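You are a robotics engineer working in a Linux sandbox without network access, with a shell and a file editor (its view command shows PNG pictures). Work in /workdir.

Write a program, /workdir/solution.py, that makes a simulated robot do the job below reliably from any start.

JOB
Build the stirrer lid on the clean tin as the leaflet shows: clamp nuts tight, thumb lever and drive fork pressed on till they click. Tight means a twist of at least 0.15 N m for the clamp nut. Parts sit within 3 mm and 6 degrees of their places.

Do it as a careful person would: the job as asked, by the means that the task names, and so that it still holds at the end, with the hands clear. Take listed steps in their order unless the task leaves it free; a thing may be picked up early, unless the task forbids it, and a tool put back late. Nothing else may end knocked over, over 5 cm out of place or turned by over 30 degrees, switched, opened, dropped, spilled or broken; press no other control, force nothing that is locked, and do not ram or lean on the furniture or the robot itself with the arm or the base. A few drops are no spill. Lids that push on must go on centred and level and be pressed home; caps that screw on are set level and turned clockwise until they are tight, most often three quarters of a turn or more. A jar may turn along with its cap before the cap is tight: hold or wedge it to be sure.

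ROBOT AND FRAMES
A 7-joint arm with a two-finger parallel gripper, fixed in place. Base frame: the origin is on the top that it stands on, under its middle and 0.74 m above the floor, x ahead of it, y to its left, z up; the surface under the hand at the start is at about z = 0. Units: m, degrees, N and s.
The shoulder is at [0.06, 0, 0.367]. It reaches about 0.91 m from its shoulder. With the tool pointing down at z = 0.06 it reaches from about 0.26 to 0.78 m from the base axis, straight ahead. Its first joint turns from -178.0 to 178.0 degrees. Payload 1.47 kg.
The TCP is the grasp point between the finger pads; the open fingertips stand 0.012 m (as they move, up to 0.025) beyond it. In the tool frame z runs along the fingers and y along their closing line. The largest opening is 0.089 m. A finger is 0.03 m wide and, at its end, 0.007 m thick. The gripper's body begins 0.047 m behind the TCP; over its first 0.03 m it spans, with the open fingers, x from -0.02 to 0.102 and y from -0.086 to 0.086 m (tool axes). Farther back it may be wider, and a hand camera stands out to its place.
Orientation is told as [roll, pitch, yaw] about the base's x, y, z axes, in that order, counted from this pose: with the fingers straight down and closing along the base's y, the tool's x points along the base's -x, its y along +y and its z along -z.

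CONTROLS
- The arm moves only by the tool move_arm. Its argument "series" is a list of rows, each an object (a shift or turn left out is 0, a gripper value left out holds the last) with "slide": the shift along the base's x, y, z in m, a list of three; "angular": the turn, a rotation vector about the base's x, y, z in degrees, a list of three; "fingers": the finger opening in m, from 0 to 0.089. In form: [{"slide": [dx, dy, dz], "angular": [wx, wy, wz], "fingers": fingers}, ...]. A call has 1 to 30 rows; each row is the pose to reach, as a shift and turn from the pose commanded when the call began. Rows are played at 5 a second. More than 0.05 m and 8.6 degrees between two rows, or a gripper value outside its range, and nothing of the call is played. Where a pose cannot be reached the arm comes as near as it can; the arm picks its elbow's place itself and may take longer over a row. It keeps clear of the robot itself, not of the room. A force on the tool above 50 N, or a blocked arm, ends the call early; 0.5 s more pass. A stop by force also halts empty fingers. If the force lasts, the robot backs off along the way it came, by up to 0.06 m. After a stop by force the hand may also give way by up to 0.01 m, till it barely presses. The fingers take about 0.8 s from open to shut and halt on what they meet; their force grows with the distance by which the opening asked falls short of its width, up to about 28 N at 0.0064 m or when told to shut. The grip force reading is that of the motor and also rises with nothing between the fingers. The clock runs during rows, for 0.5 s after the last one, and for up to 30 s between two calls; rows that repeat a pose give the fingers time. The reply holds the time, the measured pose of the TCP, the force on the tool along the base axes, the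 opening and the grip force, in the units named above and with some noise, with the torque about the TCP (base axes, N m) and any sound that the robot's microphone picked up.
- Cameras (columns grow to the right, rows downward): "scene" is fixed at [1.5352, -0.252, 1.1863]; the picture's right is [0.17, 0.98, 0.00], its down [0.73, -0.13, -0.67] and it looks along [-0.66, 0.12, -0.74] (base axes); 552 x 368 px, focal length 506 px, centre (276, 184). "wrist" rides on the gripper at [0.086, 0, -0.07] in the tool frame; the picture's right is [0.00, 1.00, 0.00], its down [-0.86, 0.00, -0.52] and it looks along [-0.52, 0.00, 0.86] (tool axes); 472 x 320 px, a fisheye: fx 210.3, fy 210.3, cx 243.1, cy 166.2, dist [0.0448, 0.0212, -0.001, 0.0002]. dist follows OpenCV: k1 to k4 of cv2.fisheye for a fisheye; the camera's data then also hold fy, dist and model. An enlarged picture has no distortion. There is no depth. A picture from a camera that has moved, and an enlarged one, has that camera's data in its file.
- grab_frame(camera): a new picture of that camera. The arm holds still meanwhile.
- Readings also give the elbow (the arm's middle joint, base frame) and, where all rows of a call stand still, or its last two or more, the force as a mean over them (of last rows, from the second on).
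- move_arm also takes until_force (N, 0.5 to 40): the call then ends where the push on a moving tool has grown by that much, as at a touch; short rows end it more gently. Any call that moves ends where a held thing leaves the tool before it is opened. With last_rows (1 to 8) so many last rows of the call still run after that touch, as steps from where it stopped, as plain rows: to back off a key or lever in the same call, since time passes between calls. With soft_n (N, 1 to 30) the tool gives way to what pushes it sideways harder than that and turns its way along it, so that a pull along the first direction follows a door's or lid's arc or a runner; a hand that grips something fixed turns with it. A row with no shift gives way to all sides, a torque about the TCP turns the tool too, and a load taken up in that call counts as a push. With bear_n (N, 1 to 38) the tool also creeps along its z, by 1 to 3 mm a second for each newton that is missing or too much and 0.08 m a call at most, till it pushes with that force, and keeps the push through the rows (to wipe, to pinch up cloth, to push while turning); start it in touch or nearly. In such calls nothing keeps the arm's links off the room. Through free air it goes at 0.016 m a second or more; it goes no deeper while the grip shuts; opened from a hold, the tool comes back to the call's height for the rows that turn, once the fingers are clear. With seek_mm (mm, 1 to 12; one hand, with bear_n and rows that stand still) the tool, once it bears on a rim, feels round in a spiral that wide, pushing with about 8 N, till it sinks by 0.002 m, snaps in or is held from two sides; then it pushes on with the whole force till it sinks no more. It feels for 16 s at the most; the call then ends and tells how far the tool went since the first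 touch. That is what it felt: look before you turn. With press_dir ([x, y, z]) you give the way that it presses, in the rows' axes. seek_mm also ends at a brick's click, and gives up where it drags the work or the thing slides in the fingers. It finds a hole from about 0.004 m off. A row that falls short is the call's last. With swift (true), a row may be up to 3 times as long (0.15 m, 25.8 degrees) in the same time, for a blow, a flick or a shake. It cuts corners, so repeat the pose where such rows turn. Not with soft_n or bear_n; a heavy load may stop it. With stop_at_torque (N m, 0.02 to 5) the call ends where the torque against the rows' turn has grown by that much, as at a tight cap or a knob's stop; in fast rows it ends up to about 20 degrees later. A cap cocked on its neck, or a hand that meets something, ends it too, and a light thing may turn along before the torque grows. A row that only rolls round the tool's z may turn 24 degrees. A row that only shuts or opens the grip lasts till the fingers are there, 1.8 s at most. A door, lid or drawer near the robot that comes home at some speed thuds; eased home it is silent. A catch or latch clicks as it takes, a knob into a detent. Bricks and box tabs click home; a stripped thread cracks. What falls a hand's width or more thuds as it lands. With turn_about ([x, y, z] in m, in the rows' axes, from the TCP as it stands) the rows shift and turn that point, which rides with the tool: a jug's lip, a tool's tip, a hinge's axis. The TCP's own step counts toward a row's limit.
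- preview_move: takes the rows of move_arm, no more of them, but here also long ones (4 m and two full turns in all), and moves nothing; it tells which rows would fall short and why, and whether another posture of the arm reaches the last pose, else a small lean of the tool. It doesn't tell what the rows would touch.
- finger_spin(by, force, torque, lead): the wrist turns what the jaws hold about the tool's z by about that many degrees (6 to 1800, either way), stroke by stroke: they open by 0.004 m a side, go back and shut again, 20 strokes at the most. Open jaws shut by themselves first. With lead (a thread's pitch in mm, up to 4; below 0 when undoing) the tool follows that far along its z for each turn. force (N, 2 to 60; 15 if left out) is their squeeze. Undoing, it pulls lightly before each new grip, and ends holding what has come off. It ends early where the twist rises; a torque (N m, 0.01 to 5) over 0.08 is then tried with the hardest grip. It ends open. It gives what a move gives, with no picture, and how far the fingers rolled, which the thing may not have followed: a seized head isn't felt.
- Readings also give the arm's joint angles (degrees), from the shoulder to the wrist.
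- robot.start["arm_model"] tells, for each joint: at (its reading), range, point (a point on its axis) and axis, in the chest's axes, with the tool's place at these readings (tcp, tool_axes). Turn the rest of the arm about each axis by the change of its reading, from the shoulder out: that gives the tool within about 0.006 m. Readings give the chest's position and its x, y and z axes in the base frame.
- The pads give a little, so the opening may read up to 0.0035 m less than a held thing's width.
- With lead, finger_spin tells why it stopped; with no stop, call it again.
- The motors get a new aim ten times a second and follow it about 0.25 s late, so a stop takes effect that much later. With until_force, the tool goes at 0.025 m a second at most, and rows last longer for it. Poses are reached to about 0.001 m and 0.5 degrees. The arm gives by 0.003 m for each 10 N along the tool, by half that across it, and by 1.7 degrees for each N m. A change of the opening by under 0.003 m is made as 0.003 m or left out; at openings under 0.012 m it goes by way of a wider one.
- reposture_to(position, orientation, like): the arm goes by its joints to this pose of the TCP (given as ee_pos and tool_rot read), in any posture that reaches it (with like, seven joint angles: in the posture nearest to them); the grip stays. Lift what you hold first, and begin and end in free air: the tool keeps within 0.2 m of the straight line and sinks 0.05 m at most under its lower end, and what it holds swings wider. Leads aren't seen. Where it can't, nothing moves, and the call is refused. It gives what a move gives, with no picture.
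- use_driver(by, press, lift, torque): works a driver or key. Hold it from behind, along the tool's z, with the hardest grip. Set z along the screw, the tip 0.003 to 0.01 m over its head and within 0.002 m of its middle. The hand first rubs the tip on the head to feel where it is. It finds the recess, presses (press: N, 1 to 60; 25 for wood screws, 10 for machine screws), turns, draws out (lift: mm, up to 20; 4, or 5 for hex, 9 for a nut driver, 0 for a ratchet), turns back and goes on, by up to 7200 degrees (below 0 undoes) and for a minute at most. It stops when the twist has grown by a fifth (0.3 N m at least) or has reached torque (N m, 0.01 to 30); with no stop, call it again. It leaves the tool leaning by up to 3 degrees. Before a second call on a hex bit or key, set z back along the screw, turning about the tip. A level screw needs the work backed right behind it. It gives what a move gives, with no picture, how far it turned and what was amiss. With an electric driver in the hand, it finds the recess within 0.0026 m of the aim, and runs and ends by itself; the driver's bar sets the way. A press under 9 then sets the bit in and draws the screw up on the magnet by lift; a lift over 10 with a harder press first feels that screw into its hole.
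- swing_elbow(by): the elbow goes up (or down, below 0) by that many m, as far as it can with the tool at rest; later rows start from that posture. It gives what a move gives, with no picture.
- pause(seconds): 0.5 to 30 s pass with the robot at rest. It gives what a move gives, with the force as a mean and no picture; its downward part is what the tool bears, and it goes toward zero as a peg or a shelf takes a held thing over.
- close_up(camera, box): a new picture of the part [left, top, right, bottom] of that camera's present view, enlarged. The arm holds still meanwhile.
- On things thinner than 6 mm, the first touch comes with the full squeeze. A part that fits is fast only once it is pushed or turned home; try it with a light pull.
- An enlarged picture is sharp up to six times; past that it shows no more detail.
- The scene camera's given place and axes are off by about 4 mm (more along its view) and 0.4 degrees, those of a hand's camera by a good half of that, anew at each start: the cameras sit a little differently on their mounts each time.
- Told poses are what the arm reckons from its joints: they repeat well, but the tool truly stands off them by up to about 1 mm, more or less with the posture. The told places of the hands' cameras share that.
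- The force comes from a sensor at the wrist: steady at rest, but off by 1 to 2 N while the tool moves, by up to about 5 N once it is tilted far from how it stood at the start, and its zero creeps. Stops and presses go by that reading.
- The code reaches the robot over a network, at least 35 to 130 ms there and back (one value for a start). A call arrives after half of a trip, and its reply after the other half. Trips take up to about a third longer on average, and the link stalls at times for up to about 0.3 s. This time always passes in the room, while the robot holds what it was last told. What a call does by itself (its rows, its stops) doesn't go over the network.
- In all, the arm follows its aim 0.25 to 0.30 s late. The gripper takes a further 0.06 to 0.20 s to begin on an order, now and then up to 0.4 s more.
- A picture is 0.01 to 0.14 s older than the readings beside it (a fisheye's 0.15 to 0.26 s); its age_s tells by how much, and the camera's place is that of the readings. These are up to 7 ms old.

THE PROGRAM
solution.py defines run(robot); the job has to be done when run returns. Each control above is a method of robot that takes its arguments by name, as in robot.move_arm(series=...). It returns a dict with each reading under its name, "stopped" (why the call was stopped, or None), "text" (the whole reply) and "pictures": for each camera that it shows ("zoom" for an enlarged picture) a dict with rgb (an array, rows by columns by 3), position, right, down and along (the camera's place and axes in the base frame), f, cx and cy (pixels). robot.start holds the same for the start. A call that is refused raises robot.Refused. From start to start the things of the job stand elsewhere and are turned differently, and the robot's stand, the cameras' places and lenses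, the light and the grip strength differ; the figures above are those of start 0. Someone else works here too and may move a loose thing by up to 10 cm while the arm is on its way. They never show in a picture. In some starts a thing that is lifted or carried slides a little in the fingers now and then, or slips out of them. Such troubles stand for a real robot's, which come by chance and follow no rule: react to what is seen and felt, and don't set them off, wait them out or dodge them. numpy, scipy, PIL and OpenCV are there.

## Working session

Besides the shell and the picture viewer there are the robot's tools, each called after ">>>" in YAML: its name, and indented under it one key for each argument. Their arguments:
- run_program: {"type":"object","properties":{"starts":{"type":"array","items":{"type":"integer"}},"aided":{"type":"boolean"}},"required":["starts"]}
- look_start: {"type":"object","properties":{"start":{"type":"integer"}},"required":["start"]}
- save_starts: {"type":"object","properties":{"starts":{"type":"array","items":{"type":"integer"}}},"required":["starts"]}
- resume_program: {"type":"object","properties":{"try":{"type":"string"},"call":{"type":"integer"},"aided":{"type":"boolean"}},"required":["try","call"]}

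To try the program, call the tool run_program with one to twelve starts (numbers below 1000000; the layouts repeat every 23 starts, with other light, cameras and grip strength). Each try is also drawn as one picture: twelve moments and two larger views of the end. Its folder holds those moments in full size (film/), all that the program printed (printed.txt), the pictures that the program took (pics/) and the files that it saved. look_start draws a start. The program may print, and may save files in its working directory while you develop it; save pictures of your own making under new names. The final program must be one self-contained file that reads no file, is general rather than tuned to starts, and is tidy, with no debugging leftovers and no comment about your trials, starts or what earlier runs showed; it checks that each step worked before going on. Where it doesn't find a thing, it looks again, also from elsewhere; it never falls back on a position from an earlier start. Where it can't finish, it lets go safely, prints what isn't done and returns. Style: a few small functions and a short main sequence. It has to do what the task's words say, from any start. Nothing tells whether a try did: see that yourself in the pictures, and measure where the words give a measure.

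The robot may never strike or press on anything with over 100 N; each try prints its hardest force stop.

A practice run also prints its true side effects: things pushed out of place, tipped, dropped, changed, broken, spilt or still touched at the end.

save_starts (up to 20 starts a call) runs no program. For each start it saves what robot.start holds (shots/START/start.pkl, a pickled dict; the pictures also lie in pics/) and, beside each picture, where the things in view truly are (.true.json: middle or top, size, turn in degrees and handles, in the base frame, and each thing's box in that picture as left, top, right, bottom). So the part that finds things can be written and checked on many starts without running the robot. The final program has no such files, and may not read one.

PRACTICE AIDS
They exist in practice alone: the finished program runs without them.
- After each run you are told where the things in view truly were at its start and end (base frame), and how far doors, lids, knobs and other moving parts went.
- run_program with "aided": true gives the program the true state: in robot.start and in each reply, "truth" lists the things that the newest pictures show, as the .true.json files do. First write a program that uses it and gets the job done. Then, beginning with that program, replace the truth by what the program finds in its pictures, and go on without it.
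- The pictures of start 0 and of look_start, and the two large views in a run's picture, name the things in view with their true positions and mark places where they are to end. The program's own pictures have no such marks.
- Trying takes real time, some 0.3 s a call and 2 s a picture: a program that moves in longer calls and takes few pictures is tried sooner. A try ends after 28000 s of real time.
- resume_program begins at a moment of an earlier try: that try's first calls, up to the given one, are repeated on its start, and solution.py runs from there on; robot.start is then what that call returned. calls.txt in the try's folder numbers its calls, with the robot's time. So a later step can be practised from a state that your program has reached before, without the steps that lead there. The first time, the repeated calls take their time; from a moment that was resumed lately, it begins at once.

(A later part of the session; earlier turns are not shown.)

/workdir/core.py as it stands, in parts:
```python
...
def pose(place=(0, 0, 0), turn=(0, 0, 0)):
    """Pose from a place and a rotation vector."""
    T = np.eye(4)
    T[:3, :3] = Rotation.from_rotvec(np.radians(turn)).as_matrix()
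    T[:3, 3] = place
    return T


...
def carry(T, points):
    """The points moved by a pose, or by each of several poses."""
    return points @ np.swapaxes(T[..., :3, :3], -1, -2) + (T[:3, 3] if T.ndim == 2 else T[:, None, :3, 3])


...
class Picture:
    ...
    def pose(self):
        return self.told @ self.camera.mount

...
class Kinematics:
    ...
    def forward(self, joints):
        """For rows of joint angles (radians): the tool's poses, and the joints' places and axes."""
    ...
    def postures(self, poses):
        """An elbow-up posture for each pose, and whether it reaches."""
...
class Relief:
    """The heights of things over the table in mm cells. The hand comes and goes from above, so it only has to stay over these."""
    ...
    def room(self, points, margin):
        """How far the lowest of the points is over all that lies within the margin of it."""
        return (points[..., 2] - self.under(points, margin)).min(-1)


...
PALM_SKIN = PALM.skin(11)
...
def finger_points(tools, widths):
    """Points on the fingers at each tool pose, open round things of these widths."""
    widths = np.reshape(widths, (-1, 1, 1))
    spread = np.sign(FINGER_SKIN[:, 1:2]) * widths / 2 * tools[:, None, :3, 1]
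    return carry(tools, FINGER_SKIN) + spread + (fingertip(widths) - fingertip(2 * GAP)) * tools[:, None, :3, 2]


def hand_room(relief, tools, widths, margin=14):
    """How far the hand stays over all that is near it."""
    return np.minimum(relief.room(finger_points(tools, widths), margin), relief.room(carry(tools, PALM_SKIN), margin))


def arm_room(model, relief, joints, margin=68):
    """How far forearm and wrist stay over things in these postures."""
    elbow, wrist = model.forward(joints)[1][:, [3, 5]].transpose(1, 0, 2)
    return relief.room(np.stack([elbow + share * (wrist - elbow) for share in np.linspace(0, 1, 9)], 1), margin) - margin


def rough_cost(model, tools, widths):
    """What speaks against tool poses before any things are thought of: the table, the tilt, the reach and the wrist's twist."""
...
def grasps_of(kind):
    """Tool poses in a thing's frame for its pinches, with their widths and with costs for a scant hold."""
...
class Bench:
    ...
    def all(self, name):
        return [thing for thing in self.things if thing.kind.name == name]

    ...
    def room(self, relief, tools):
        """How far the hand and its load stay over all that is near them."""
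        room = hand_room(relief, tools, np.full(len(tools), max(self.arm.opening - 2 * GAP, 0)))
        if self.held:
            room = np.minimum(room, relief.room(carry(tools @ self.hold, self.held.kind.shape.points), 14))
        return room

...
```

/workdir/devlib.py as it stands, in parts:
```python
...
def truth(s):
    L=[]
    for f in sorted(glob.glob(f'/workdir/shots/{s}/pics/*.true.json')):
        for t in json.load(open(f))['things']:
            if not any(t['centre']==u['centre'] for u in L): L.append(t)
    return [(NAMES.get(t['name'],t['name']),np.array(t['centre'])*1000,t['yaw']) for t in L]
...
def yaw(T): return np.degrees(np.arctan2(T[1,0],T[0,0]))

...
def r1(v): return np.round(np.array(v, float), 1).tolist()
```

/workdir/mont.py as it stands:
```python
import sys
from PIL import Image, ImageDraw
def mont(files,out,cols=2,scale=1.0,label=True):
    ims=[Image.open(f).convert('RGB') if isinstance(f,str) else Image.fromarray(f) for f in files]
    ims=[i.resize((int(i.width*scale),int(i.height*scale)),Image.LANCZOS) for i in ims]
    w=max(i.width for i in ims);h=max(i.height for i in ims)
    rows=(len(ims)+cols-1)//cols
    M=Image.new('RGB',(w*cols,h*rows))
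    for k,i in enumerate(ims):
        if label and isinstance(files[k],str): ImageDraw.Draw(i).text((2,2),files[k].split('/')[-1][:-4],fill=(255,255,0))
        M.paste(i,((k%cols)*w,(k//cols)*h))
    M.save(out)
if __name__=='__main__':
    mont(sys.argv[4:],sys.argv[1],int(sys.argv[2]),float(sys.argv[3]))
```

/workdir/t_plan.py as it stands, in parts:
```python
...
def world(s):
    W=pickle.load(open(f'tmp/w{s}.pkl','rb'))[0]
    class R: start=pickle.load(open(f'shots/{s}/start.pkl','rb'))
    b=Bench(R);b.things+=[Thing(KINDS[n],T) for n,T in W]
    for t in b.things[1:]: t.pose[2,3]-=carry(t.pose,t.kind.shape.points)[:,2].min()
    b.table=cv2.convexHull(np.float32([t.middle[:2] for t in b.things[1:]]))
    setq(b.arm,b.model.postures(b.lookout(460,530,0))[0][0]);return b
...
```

View /workdir/tmp/a.png

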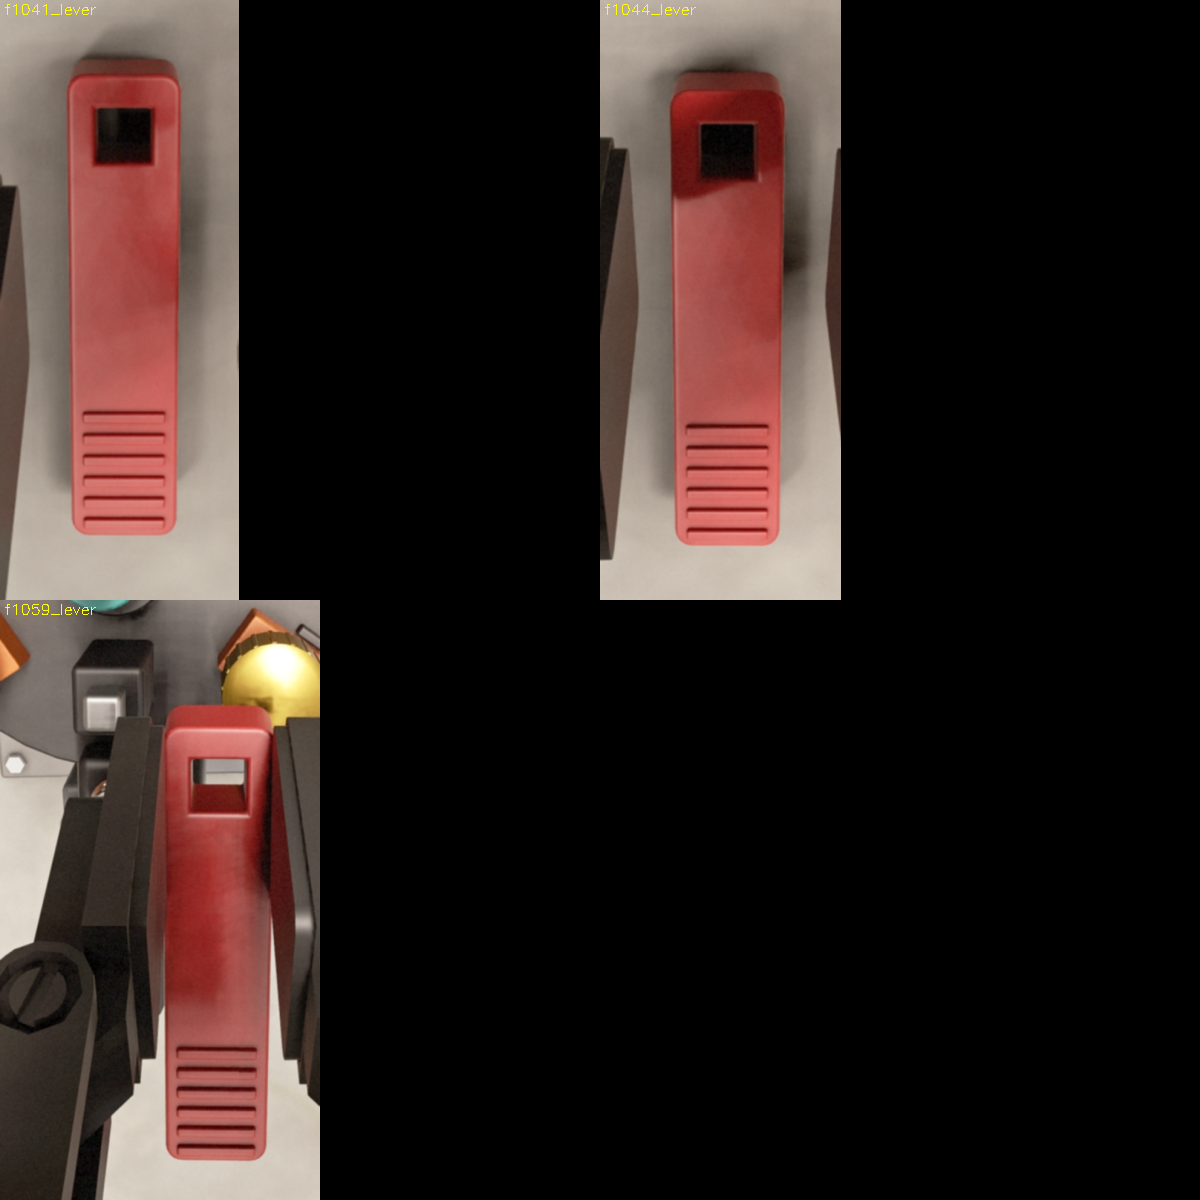

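```bash
cd /workdir && for s in 0 2 3 4 6; do echo start $s; grep -E "WATCH|STEP" runs/023_start$s/detail.txt | python3 -c "
import sys,re
out=[]
for l in sys.stdin:
    if 'STEP' in l: out.append('|'+l.split()[2]); continue
    y=re.findall(r'cla\(\S+ \S+ y(\S+) s(\d)',l)
    if len(y)==4: out.append(','.join(a if int(b)>4 else '?' for a,b in y))
print(' '.join(out))"; done; grep -h INSPECT runs/023_start[02346]/detail.txt | python3 -c "
import sys,re,numpy as np,collections
D=collections.defaultdict(list)
for l in sys.stdin:
    n=l.split()[2];v=[float(x) for x in re.findall(r'-?\d+\.\d+',l)];D[n].append(v)
for n,v in D.items():
    v=np.array(v);print(n,len(v),'xy max',np.hypot(v[:,0],v[:,1]).max().round(1),'z',sorted(v[:,2])[:40],'tilt',np.hypot(v[:,3],v[:,4]).max().round(1),'yaw',abs(v[:,5]).max(),'score',v[:,6].min())
"; ls runs/023_start0 | grep -v pkl
```

```text
start 0
|0 |1 |2 |3 |4 |5 |6 1,1,0,0 |7 2,0,0,2 0,-1,5,0 |8 2,0,6,2 1,0,2,4 |9 2,0,-0,? 1,1,0,1 |10 3,-0,-0,0 2,0,-1,-0 |11 1,0,0,1 |12 5,1,3,0 |13 3,2,2,2 3,2,0,1 |14 2,1,-1,? 2,1,?,0
start 2
|0 |1 |2 |3 |4 |5 |6 1,-0,-0,-0 |7 0,1,0,1 0,-1,1,1 |8 1,-0,1,2 -0,0,0,-1 |9 1,-0,1,-1 1,-0,-0,-2 |10 1,-1,-1,-2 0,-0,-0,-2 |11 0,1,0,-2 |12 0,-0,-0,-2 |13 ?,0,0,-2 0,-0,-0,-2 |14 1,0,-2,-2 1,0,-0,-2
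start 3
|0 |1 |2 |3 |4 |5 |6 0,-1,-0,-1 |7 1,-0,1,1 0,-2,-0,-1 |8 0,?,-0,0 0,3,3,-2 |9 1,1,3,-2 ?,?,?,-2 |10 2,?,1,-2 2,?,-1,-2 |11 ?,?,2,-2 |12 2,?,2,-3 |13 2,?,1,-2 1,?,1,-3 |14 ?,-1,2,-2 0,?,0,-3
start 4
|0 |1 |2 |3 |4 |5 |6 -0,-3,-3,1 |7 -0,-1,-3,1 -2,-3,6,-1 |8 -1,-2,-1,1 -1,-2,-1,0 |9 -0,-2,-0,1 -0,-2,-1,0 |10 -0,-2,-1,0 -0,-2,-0,2 |11 -1,-2,-0,2 |12 0,-2,-0,2 |13 0,0,-0,-1 0,-1,-0,1 |14 -1,-0,1,-1 2,-2,-1,1
start 6
|0 |1 |2 |3 |4 |5 |6 -0,-1,1,0 |7 -0,-0,1,-0 -1,1,1,-4 |8 0,3,1,-3 -0,-1,1,6 |9 |STEPS[k])
paddle 5 xy max 1.7 z [np.float64(-1.2), np.float64(-0.9), np.float64(-0.8), np.float64(-0.3), np.float64(-0.2)] tilt 0.1 yaw 1.1 score 0.59
lid 5 xy max 1.4 z [np.float64(-0.3), np.float64(-0.2), np.float64(-0.1), np.float64(-0.0), np.float64(0.2)] tilt 0.5 yaw 0.3 score 0.56
seal 10 xy max 1.2 z [np.float64(-0.1), np.float64(0.0), np.float64(-0.0), np.float64(0.3), np.float64(0.3), np.float64(31.5), np.float64(34.1), np.float64(34.1), np.float64(34.4), np.float64(34.9)] tilt 2.7 yaw 0.4 score 0.79
clamp 20 xy max 1.4 z [np.float64(-0.0), np.float64(0.2), np.float64(0.5), np.float64(0.8), np.float64(0.8), np.float64(0.8), np.float64(0.9), np.float64(0.9), np.float64(0.9), np.float64(0.9), np.float64(0.9), np.float64(1.0), np.float64(1.0), np.float64(1.0), np.float64(1.1), np.float64(1.2), np.float64(1.2), np.float64(1.3), np.float64(1.3), np.float64(1.4)] tilt 2.0 yaw 1.0 score 0.72
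nut 36 xy max 1.1 z [np.float64(0.4), np.float64(0.5), np.float64(0.6), np.float64(0.6), np.float64(0.6), np.float64(0.8), np.float64(0.8), np.float64(0.8), np.float64(0.9), np.float64(0.9), np.float64(0.9), np.float64(1.1), np.float64(1.1), np.float64(1.1), np.float64(1.2), np.float64(1.4), np.float64(1.5), np.float64(1.6), np.float64(6.0), np.float64(6.5), np.float64(6.5), np.float64(6.5), np.float64(6.7), np.float64(6.7), np.float64(6.8), np.float64(6.9), np.float64(6.9), np.float64(6.9), np.float64(7.0), np.float64(7.1), np.float64(7.1), np.float64(7.1), np.float64(7.1), np.float64(7.3), np.float64(7.3), np.float64(7.9)] tilt 2.4 yaw 0.4 score 0.59
slide 4 xy max 1.3 z [np.float64(-0.0), np.float64(0.1), np.float64(0.3), np.float64(0.7)] tilt 0.4 yaw 0.3 score 0.63
spring 4 xy max 1.3 z [np.float64(0.2), np.float64(0.9), np.float64(1.0), np.float64(2.0)] tilt 2.5 yaw 0.0 score 0.67
lever 8 xy max 1.7 z [np.float64(0.2), np.float64(0.4), np.float64(0.7), np.float64(1.0), np.float64(1.0), np.float64(1.3), np.float64(1.5), np.float64(1.7)] tilt 1.8 yaw 1.8 score 0.71
fork 8 xy max 0.5 z [np.float64(-1.3), np.float64(-0.9), np.float64(-0.6), np.float64(-0.5), np.float64(-0.5), np.float64(-0.3), np.float64(0.3), np.float64(0.5)] tilt 0.8 yaw 0.7 score 0.5
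calls.txt
detail.txt
film
film.png
log.txt
pics
printed.txt
solution.py
```

```bash
cd /workdir && for s in 0 2 3 4 6; do grep -E "STEP |height|felt|twists" runs/023_start$s/detail.txt | sed -E 's/^\[[0-9]+\] //; s/STEP [0-9]+ /\n/; s/height /h/; s/felt /F/' | tr '\n' ' ' | sed -E 's/twists ([0-9]+) \[[^]]*, ([0-9.]+, [0-9.]+)\]/T\1(\2)/g' | cut -c1-900; echo; done; awk -F'[][]' '$2>=225 && $2<=250' runs/023_start3/detail.txt | cut -c1-160 | grep -v " fit "
```

```text
 paddle h-0.7  lid h-0.2  seal h-2.1  clamp h0.7  clamp h0.5  clamp h0.5  clamp h2.2 F1.7 [0.5, 3.4]  nut h-0.1 T8(24.2, 26.2)  nut h0.7 T8(26.1, 31.1)  nut h1.1 T8(19.2, 25.2)  nut h0.8 T8(20.0, 21.0)  slide h0.3  spring h8.7 F-0.4 [-2.6, -2.7]  lever h7.4 F-0.1 [0.8, -0.8]  fork h-0.9 

 paddle h-2.0  lid h-1.3  seal h0.4  clamp h1.5 F1.3 [2.5, 1.3]  clamp h1.6 F1.3 [-2.5, 1.9]  clamp h0.6  clamp h1.2  nut h0.8 T8(22.6, 24.6)  nut h1.1 T8(23.5, 20.5)  nut h0.8 T8(17.5, 22.5)  nut h0.2 T8(19.9, 22.9)  slide h-1.4  spring h0.8  lever h0.4  fork h-0.3 

 paddle h0.7  lid h6.1 F3.2 [-2.4, 0.9] h3.2 F0.3 [-5.6, -0.5]  seal h-0.0  clamp h1.5 F1.2 [0.7, 1.4]  clamp h2.0 F2.0 [-2.8, 2.0]  clamp h22.6 F0.8 [-1.4, 0.2]  clamp h1.6 F1.0 [-1.2, 1.2]  nut h0.5 T8(19.2, 23.2)  nut h1.0 T8(20.1, 21.1)  nut h1.5 F1.0 [1.9, -0.8] T8(25.5, 21.5)  nut h1.4 F1.0 [0.4, 0.3] T8(21.4, 21.4)  slide h-0.3  spring h0.3  lever h6.9 F-0.4 [-1.8, 0.5]  fork h-1.5 

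 paddle h-1.1  lid h0.3  seal h0.7  clamp h0.7  clamp h0.5  clamp h0.4  clamp h11.1 F2.9 [-0.3, 1.5] h2.8 F1.4 [1.1, 3.4]  nut h0.8 T8(20.0, 20.0)  nut h3.8 F0.4 [0.9, 1.4] T8(23.9, 25.9)  nut h0.9 T8(23.5, 26.5)  nut h1.1 T8(23.5, 22.5)  slide h1.4 F0.2 [-1.2, 0.8]  spring h11.0 F-0.0 [-1.7, -1.3]  lever h-0.8  fork h-3.2 

 paddle h-1.5  lid h-0.5  seal h-0.1  clamp h0.8  clamp h0.5  clamp h0.9  clamp h1.0  nut h3.5 F-0.1 [1.2, 1.3] T8(20.9, 23.9)  nut h-0.4 T8(27.6, 26.6)  nut 

[226]   grip 12.5 -> 11.9 0.1N f[-0.0, 0.3, -0.4]
[229]   line 4 left[1.0, -0.3, 26.7] f[0.4, 0.5, 0.2] w11.9 stopped in row 14: the force o 
[230]   line  left[-0.1, 0.1, 2.0] f[-0.9, 0.8, 3.9] w11.9  
[230] push [0.7, -0.1, 23.7] [-0.9, 0.3, 4.2]
[231]   line  left[-0.3, -0.0, 4.1] f[-1.6, 0.8, 7.1] w11.9  
[231] push [0.2, -0.2, 23.8] [-1.6, 0.3, 7.3]
[232]   line  left[0.2, -0.1, 6.0] f[-3.3, 1.4, 10.7] w11.9  
[232] push [0.5, -0.2, 23.7] [-3.3, 0.8, 10.9]
[233]   line  left[0.5, -0.2, 7.3] f[-3.3, 1.4, 12.8] w11.9  
[233] push [0.4, -0.2, 23.0] [-3.3, 0.9, 13.1]
[234]   line  left[1.1, -0.5, 8.1] f[-2.8, 1.4, 12.7] w11.9  
[234] push [0.6, -0.3, 21.8] [-2.9, 0.9, 12.9]
[235]   line  left[1.6, -0.6, 7.8] f[-2.7, 1.3, 12.8] w11.9  
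[235] push [0.6, -0.3, 19.5] [-2.8, 0.8, 13.0]
[236]   line  left[1.7, -0.7, 8.3] f[-0.9, 1.0, 12.1] w11.9  
[236] push [0.3, -0.2, 18.0] [-0.9, 0.5, 12.4]
[237]   line  left[2.0, -0.6, 7.7] f[-1.0, -0.0, 12.2] w11.9  
[237] push [0.5, 0.0, 15.4] [-1.0, -0.6, 12.4]
[238]   line  left[2.2, -0.7, 8.4] f[-0.6, 0.9, 11.8] w11.9  
[238] push [0.4, -0.2, 14.1] [-0.6, 0.4, 12.1]
[239]   line  left[2.3, -0.6, 8.2] f[-0.9, 1.0, 12.0] w11.9  
[239] push [0.4, 0.0, 11.9] [-0.9, 0.5, 12.2]
[240]   line  left[2.4, -0.8, 8.4] f[-0.8, 1.1, 11.9] w11.9  
[240] push [0.3, -0.2, 10.1] [-0.9, 0.6, 12.2]
[241]   line  left[2.5, -0.7, 8.8] f[0.4, 0.6, 11.7] w11.9  
[241] push [0.3, 0.0, 8.5] [0.3, 0.1, 11.9]
[242]   line  left[2.5, -0.9, 8.9] f[0.4, 0.5, 11.6] w11.9  
[242] push [0.2, -0.2, 6.6] [0.4, 0.0, 11.9]
[243]   line  left[2.5, -0.9, 8.6] f[0.8, 0.8, 11.6] w11.9  
[243] push [0.2, -0.1, 4.3] [0.7, 0.3, 11.8]
[244]   line  left[2.4, -1.0, 8.8] f[1.0, 0.5, 11.6] w11.9  
[244] push [0.2, -0.2, 2.5] [1.0, -0.0, 11.8]
[245]   line  left[2.4, -0.7, 8.8] f[-0.2, -0.4, 13.0] w11.9  
[245] push [0.2, 0.1, 0.5] [-0.2, -1.0, 13.2]
[246]   line  left[2.5, -0.6, 10.8] f[-2.7, 1.1, 17.6] w12.2  
[246] push [0.2, 0.1, 0.5] [-2.7, 0.6, 17.8]
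[247] STOP stopped in row 3: the force on the tool passed its limit at 50 N (the readings are from after the stop); the c
[247]   line  left[-0.8, 0.3, -0.4] f[-13.5, 5.6, 46.0] w11.9 stopped in row 3: the force on 
[248]   grip 18.5 -> 18.7 0.2N f[0.7, 0.5, -0.2]
```

```bash
cd /workdir && cat t_plan.py; cat ed.py; ./py - <<'E'
from devlib import *
for n,c,y in truth(7): print(n,c,y)
E
ls shots shots/7/pics
```

```text
"""kinematic dry run of the whole job on stored layouts"""
from devlib import *
import core as C
from core import *
LOGS=[];STAT=dict(swing=0,line=0,replan=0)
C.say=lambda *a:None;C.r1=r1;C.p6=lambda T:0;C.watch=lambda *a:None
def world(s):
    W=pickle.load(open(f'tmp/w{s}.pkl','rb'))[0]
    class R: start=pickle.load(open(f'shots/{s}/start.pkl','rb'))
    b=Bench(R);b.things+=[Thing(KINDS[n],T) for n,T in W]
    for t in b.things[1:]: t.pose[2,3]-=carry(t.pose,t.kind.shape.points)[:,2].min()
    b.table=cv2.convexHull(np.float32([t.middle[:2] for t in b.things[1:]]))
    setq(b.arm,b.model.postures(b.lookout(460,530,0))[0][0]);return b
def setq(a,q): a.joints=q;a.pose=a.aim=a.model.forward(q[None])[0][0]
def line(a,goal,step=30,**o):
    STAT['line']+=1;q=a.joints[None];T=a.pose;n=1+int(norm((goal-T)[:3,3])/15)
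    for k in range(1,n+1): q2,ok=a.model.solve(between(T,goal,k/n)[None],q,6);q2[0,6]+=np.round((q[0,6]-q2[0,6])/6.283)*6.283;q=q2
    e=norm((a.model.forward(q)[0][0]-goal)[:3,3])
    if e>2: LOGS.append(f'line short {e:.0f} at {r1(goal[:3,3])}')
    a.joints=q[0];a.pose=a.aim=goal
def swing(a,q): STAT['swing']+=1;setq(a,q)
def grip(a,o): a.opening=max(o,WID[0]-1) if o==0 and WID[0] else o
WID=[0]
Arm.line,Arm.swing,Arm.grip=line,swing,grip
class Pic:
    def __init__(s,e): s.eye=e
Bench.picture=lambda s,*a,**k:Pic((s.arm.pose@CAMERA)[:3,3])
C.fit=lambda t,*a,**k:1
def bf(t,*a,**k): return Thing(t.kind,t.pose,1)
C.best_fit=bf;C.see_hold=lambda *a,**k:None
_take=C.take
def take(b,t,m):
    f=lambda T:round(np.degrees(np.arccos(np.clip(-T[2,2],-1,1)))*np.sign(T[2,0]+1e-9))
    OUT.append(f'c{m.cost:.0f}t{f(t.pose@m.grasp)}/{f(m.end@m.grasp)}');WID[0]=m.width;_take(b,t,m);WID[0]=0
C.take=take;OUT=[]
def lower(b,step): b.move(step.goal(b,b.held.pose)@inv(b.hold))
C.lower=lower
def run(b,tag):
    out=[];T0=time.time();STAT.update(swing=0)
    for st in STEPS:
        OUT.clear();t0=time.time()
        try:
            fin=st.finish
            C.line_up(b,st,C.fetch(b,st));lower(b,st);b.held.loose=False;C.release(b);C.inspect(b,st)
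        except Setback as e:
            OUT.append(f'!!{e} at {r1(b.arm.pose[:3,3])} q{np.degrees(b.arm.joints).round().tolist()}');b.held=None
            t=[t for t in b.all(st.part) if t.loose]
            if t and not st.mounted(b): t[0].pose=st.goals(b)[0];t[0].loose=False
            setq(b.arm,b.model.postures(b.lookout(460,530,0))[0][0])
        OUT.extend(LOGS);LOGS.clear()
        if len(OUT)>1+(st.part in('nut','fork')) or '!!' in OUT[-1] or time.time()-t0>25: out.append(st.part+' '+' '.join(OUT)+f' {time.time()-t0:.0f}s')
    print(tag,f'{time.time()-T0:.0f}s',STAT['swing'],'; '.join(out),flush=True)
if __name__=='__main__':
    for s in map(int,sys.argv[1:]): run(world(s),s)
def sub(f,*pairs):
    p='/workdir/'+f;s=open(p).read()
    for a,b in zip(pairs[::2],pairs[1::2]):
        assert a in s,(f,a)
        s=s.replace(a,b)
    open(p,'w').write(s)
def between(f,a,b,new):
    p='/workdir/'+f;s=open(p).read();i=s.index(a);j=s.index(b,i+1) if b else len(s)
    open(p,'w').write(s[:i]+new+s[j:])
paddle [ 250. -139.   92.] -64.0
lid [ 789. -245.   27.] -126.0
seal [ 624. -278.    7.] -5.0
clamp [708.  26.   7.] -95.0
clamp [305.  43.   7.] -46.0
clamp [521. 161.   7.] -21.0
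clamp [301. 174.   7.] 79.0
slide [621.  14.  12.] -106.0
spring [348. -95.   9.] 108.0
nut [683. -66.  11.] -9.0
nut [ 428. -183.   11.] 93.0
nut [343. 124.  11.] 164.0
nut [468. -40.  11.] 97.0
lever [ 511. -266.    6.] 171.0
fork [ 756. -429.    8.] -106.0
rest [460. 148.   6.] 135.0
shots:
0
1
10
11
2
3
4
5
6
7
8
9

shots/7/pics:
000_scene.json
000_scene.png
000_scene.true.json
000_wrist.json
000_wrist.png
000_wrist.true.json
```

View /workdir/shots/7/pics/000_scene.png

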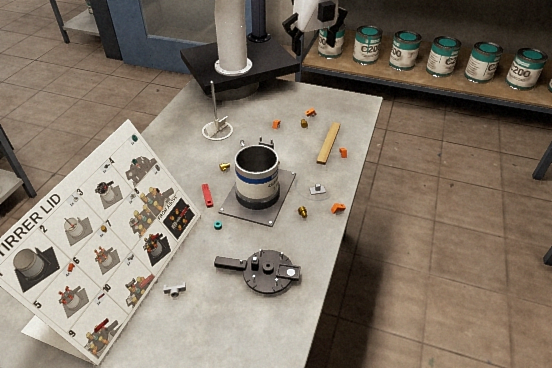

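```bash
cd /workdir && cat > tmp/t.py <<'E'
import sys;sys.path.insert(0,'/workdir')
from t_plan import *
b=world(7);f=b.all('fork')[0];L=b.all('leaflet')[0]
print(r1(f.middle),r1(L.pose[:3,3]),yaw(L.pose),r1(carry(inv(L.pose),f.middle)))
b.things=[t for t in b.things if t.kind.name in('stand','jig','leaflet','fork','clamp rest')]
rel=Relief(b.things);poses,widths,costs=grasps_of(f.kind);tools=f.pose@poses
c=costs+rough_cost(b.model,tools,widths);i=np.flatnonzero(np.isfinite(c));print(len(i));T=tools[i];w=widths[i]
fr=rel.room(finger_points(T,w),1)>1.2;pr=rel.room(carry(T,PALM_SKIN),7)>=6
q,ok=b.model.postures(T);ar=arm_room(b.model,rel,q)
H=T.copy();H[:,2,3]+=np.maximum(60,45-hand_room(rel,T,w));q2,ok2=b.model.postures(H);ar2=arm_room(b.model,rel,q2)
tilt=np.degrees(np.arccos(-T[:,2,2])).round()
for t in np.unique(tilt):
  for ww in np.unique(w):
    m=(tilt==t)&(w==ww)
    if m.any():print(t,ww,m.sum(),'fing',fr[m].sum(),'palm',pr[m].sum(),'ok',ok[m].sum(),'ok2',ok2[m].sum(),'arm',ar[m&ok].max(initial=-999).round(),ar2[m&ok2].max(initial=-999).round(),'c',c[i][m].min().round(1))
pts=carry(inv(L.pose),b.model.forward(q[ok][::len(q[ok])//5])[1][:,5]);print(pts.round())
E
./py tmp/t.py
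```

```text
[756.6, -427.5, 8.2] [640.7, -520.7, 0.4] 133.3158805974112 [-11.7, -148.3, 7.6]
183
22.0 18 10 fing 0 palm 8 ok 0 ok2 0 arm -999.0 -999.0 c 5.8
22.0 48 20 fing 19 palm 10 ok 0 ok2 0 arm -999.0 -999.0 c 4.4
29.0 18 32 fing 0 palm 16 ok 0 ok2 7 arm -999.0 31.0 c 4.7
29.0 48 14 fing 4 palm 7 ok 0 ok2 14 arm -999.0 40.0 c 3.6
35.0 18 24 fing 0 palm 12 ok 8 ok2 24 arm -54.0 39.0 c 4.2
35.0 48 8 fing 0 palm 2 ok 8 ok2 8 arm -55.0 45.0 c 3.2
42.0 18 22 fing 0 palm 6 ok 22 ok2 22 arm -50.0 54.0 c 4.0
42.0 48 8 fing 0 palm 0 ok 8 ok2 8 arm -50.0 63.0 c 3.3
48.0 18 12 fing 0 palm 0 ok 12 ok2 12 arm -26.0 50.0 c 4.0
48.0 48 3 fing 0 palm 0 ok 3 ok2 3 arm -22.0 68.0 c 3.4
55.0 18 12 fing 0 palm 0 ok 12 ok2 12 arm -13.0 85.0 c 4.2
55.0 48 2 fing 0 palm 0 ok 2 ok2 2 arm -22.0 88.0 c 3.7
61.0 18 13 fing 0 palm 0 ok 0 ok2 13 arm -999.0 98.0 c 4.5
61.0 48 3 fing 0 palm 0 ok 0 ok2 3 arm -999.0 -74.0 c 4.1
[[ 183.  -88.  197.]
 [ 198.  -98.  185.]
 [ 187.  -97.  181.]
 [ 196. -111.  181.]
 [ 193.  -98.  184.]]
```

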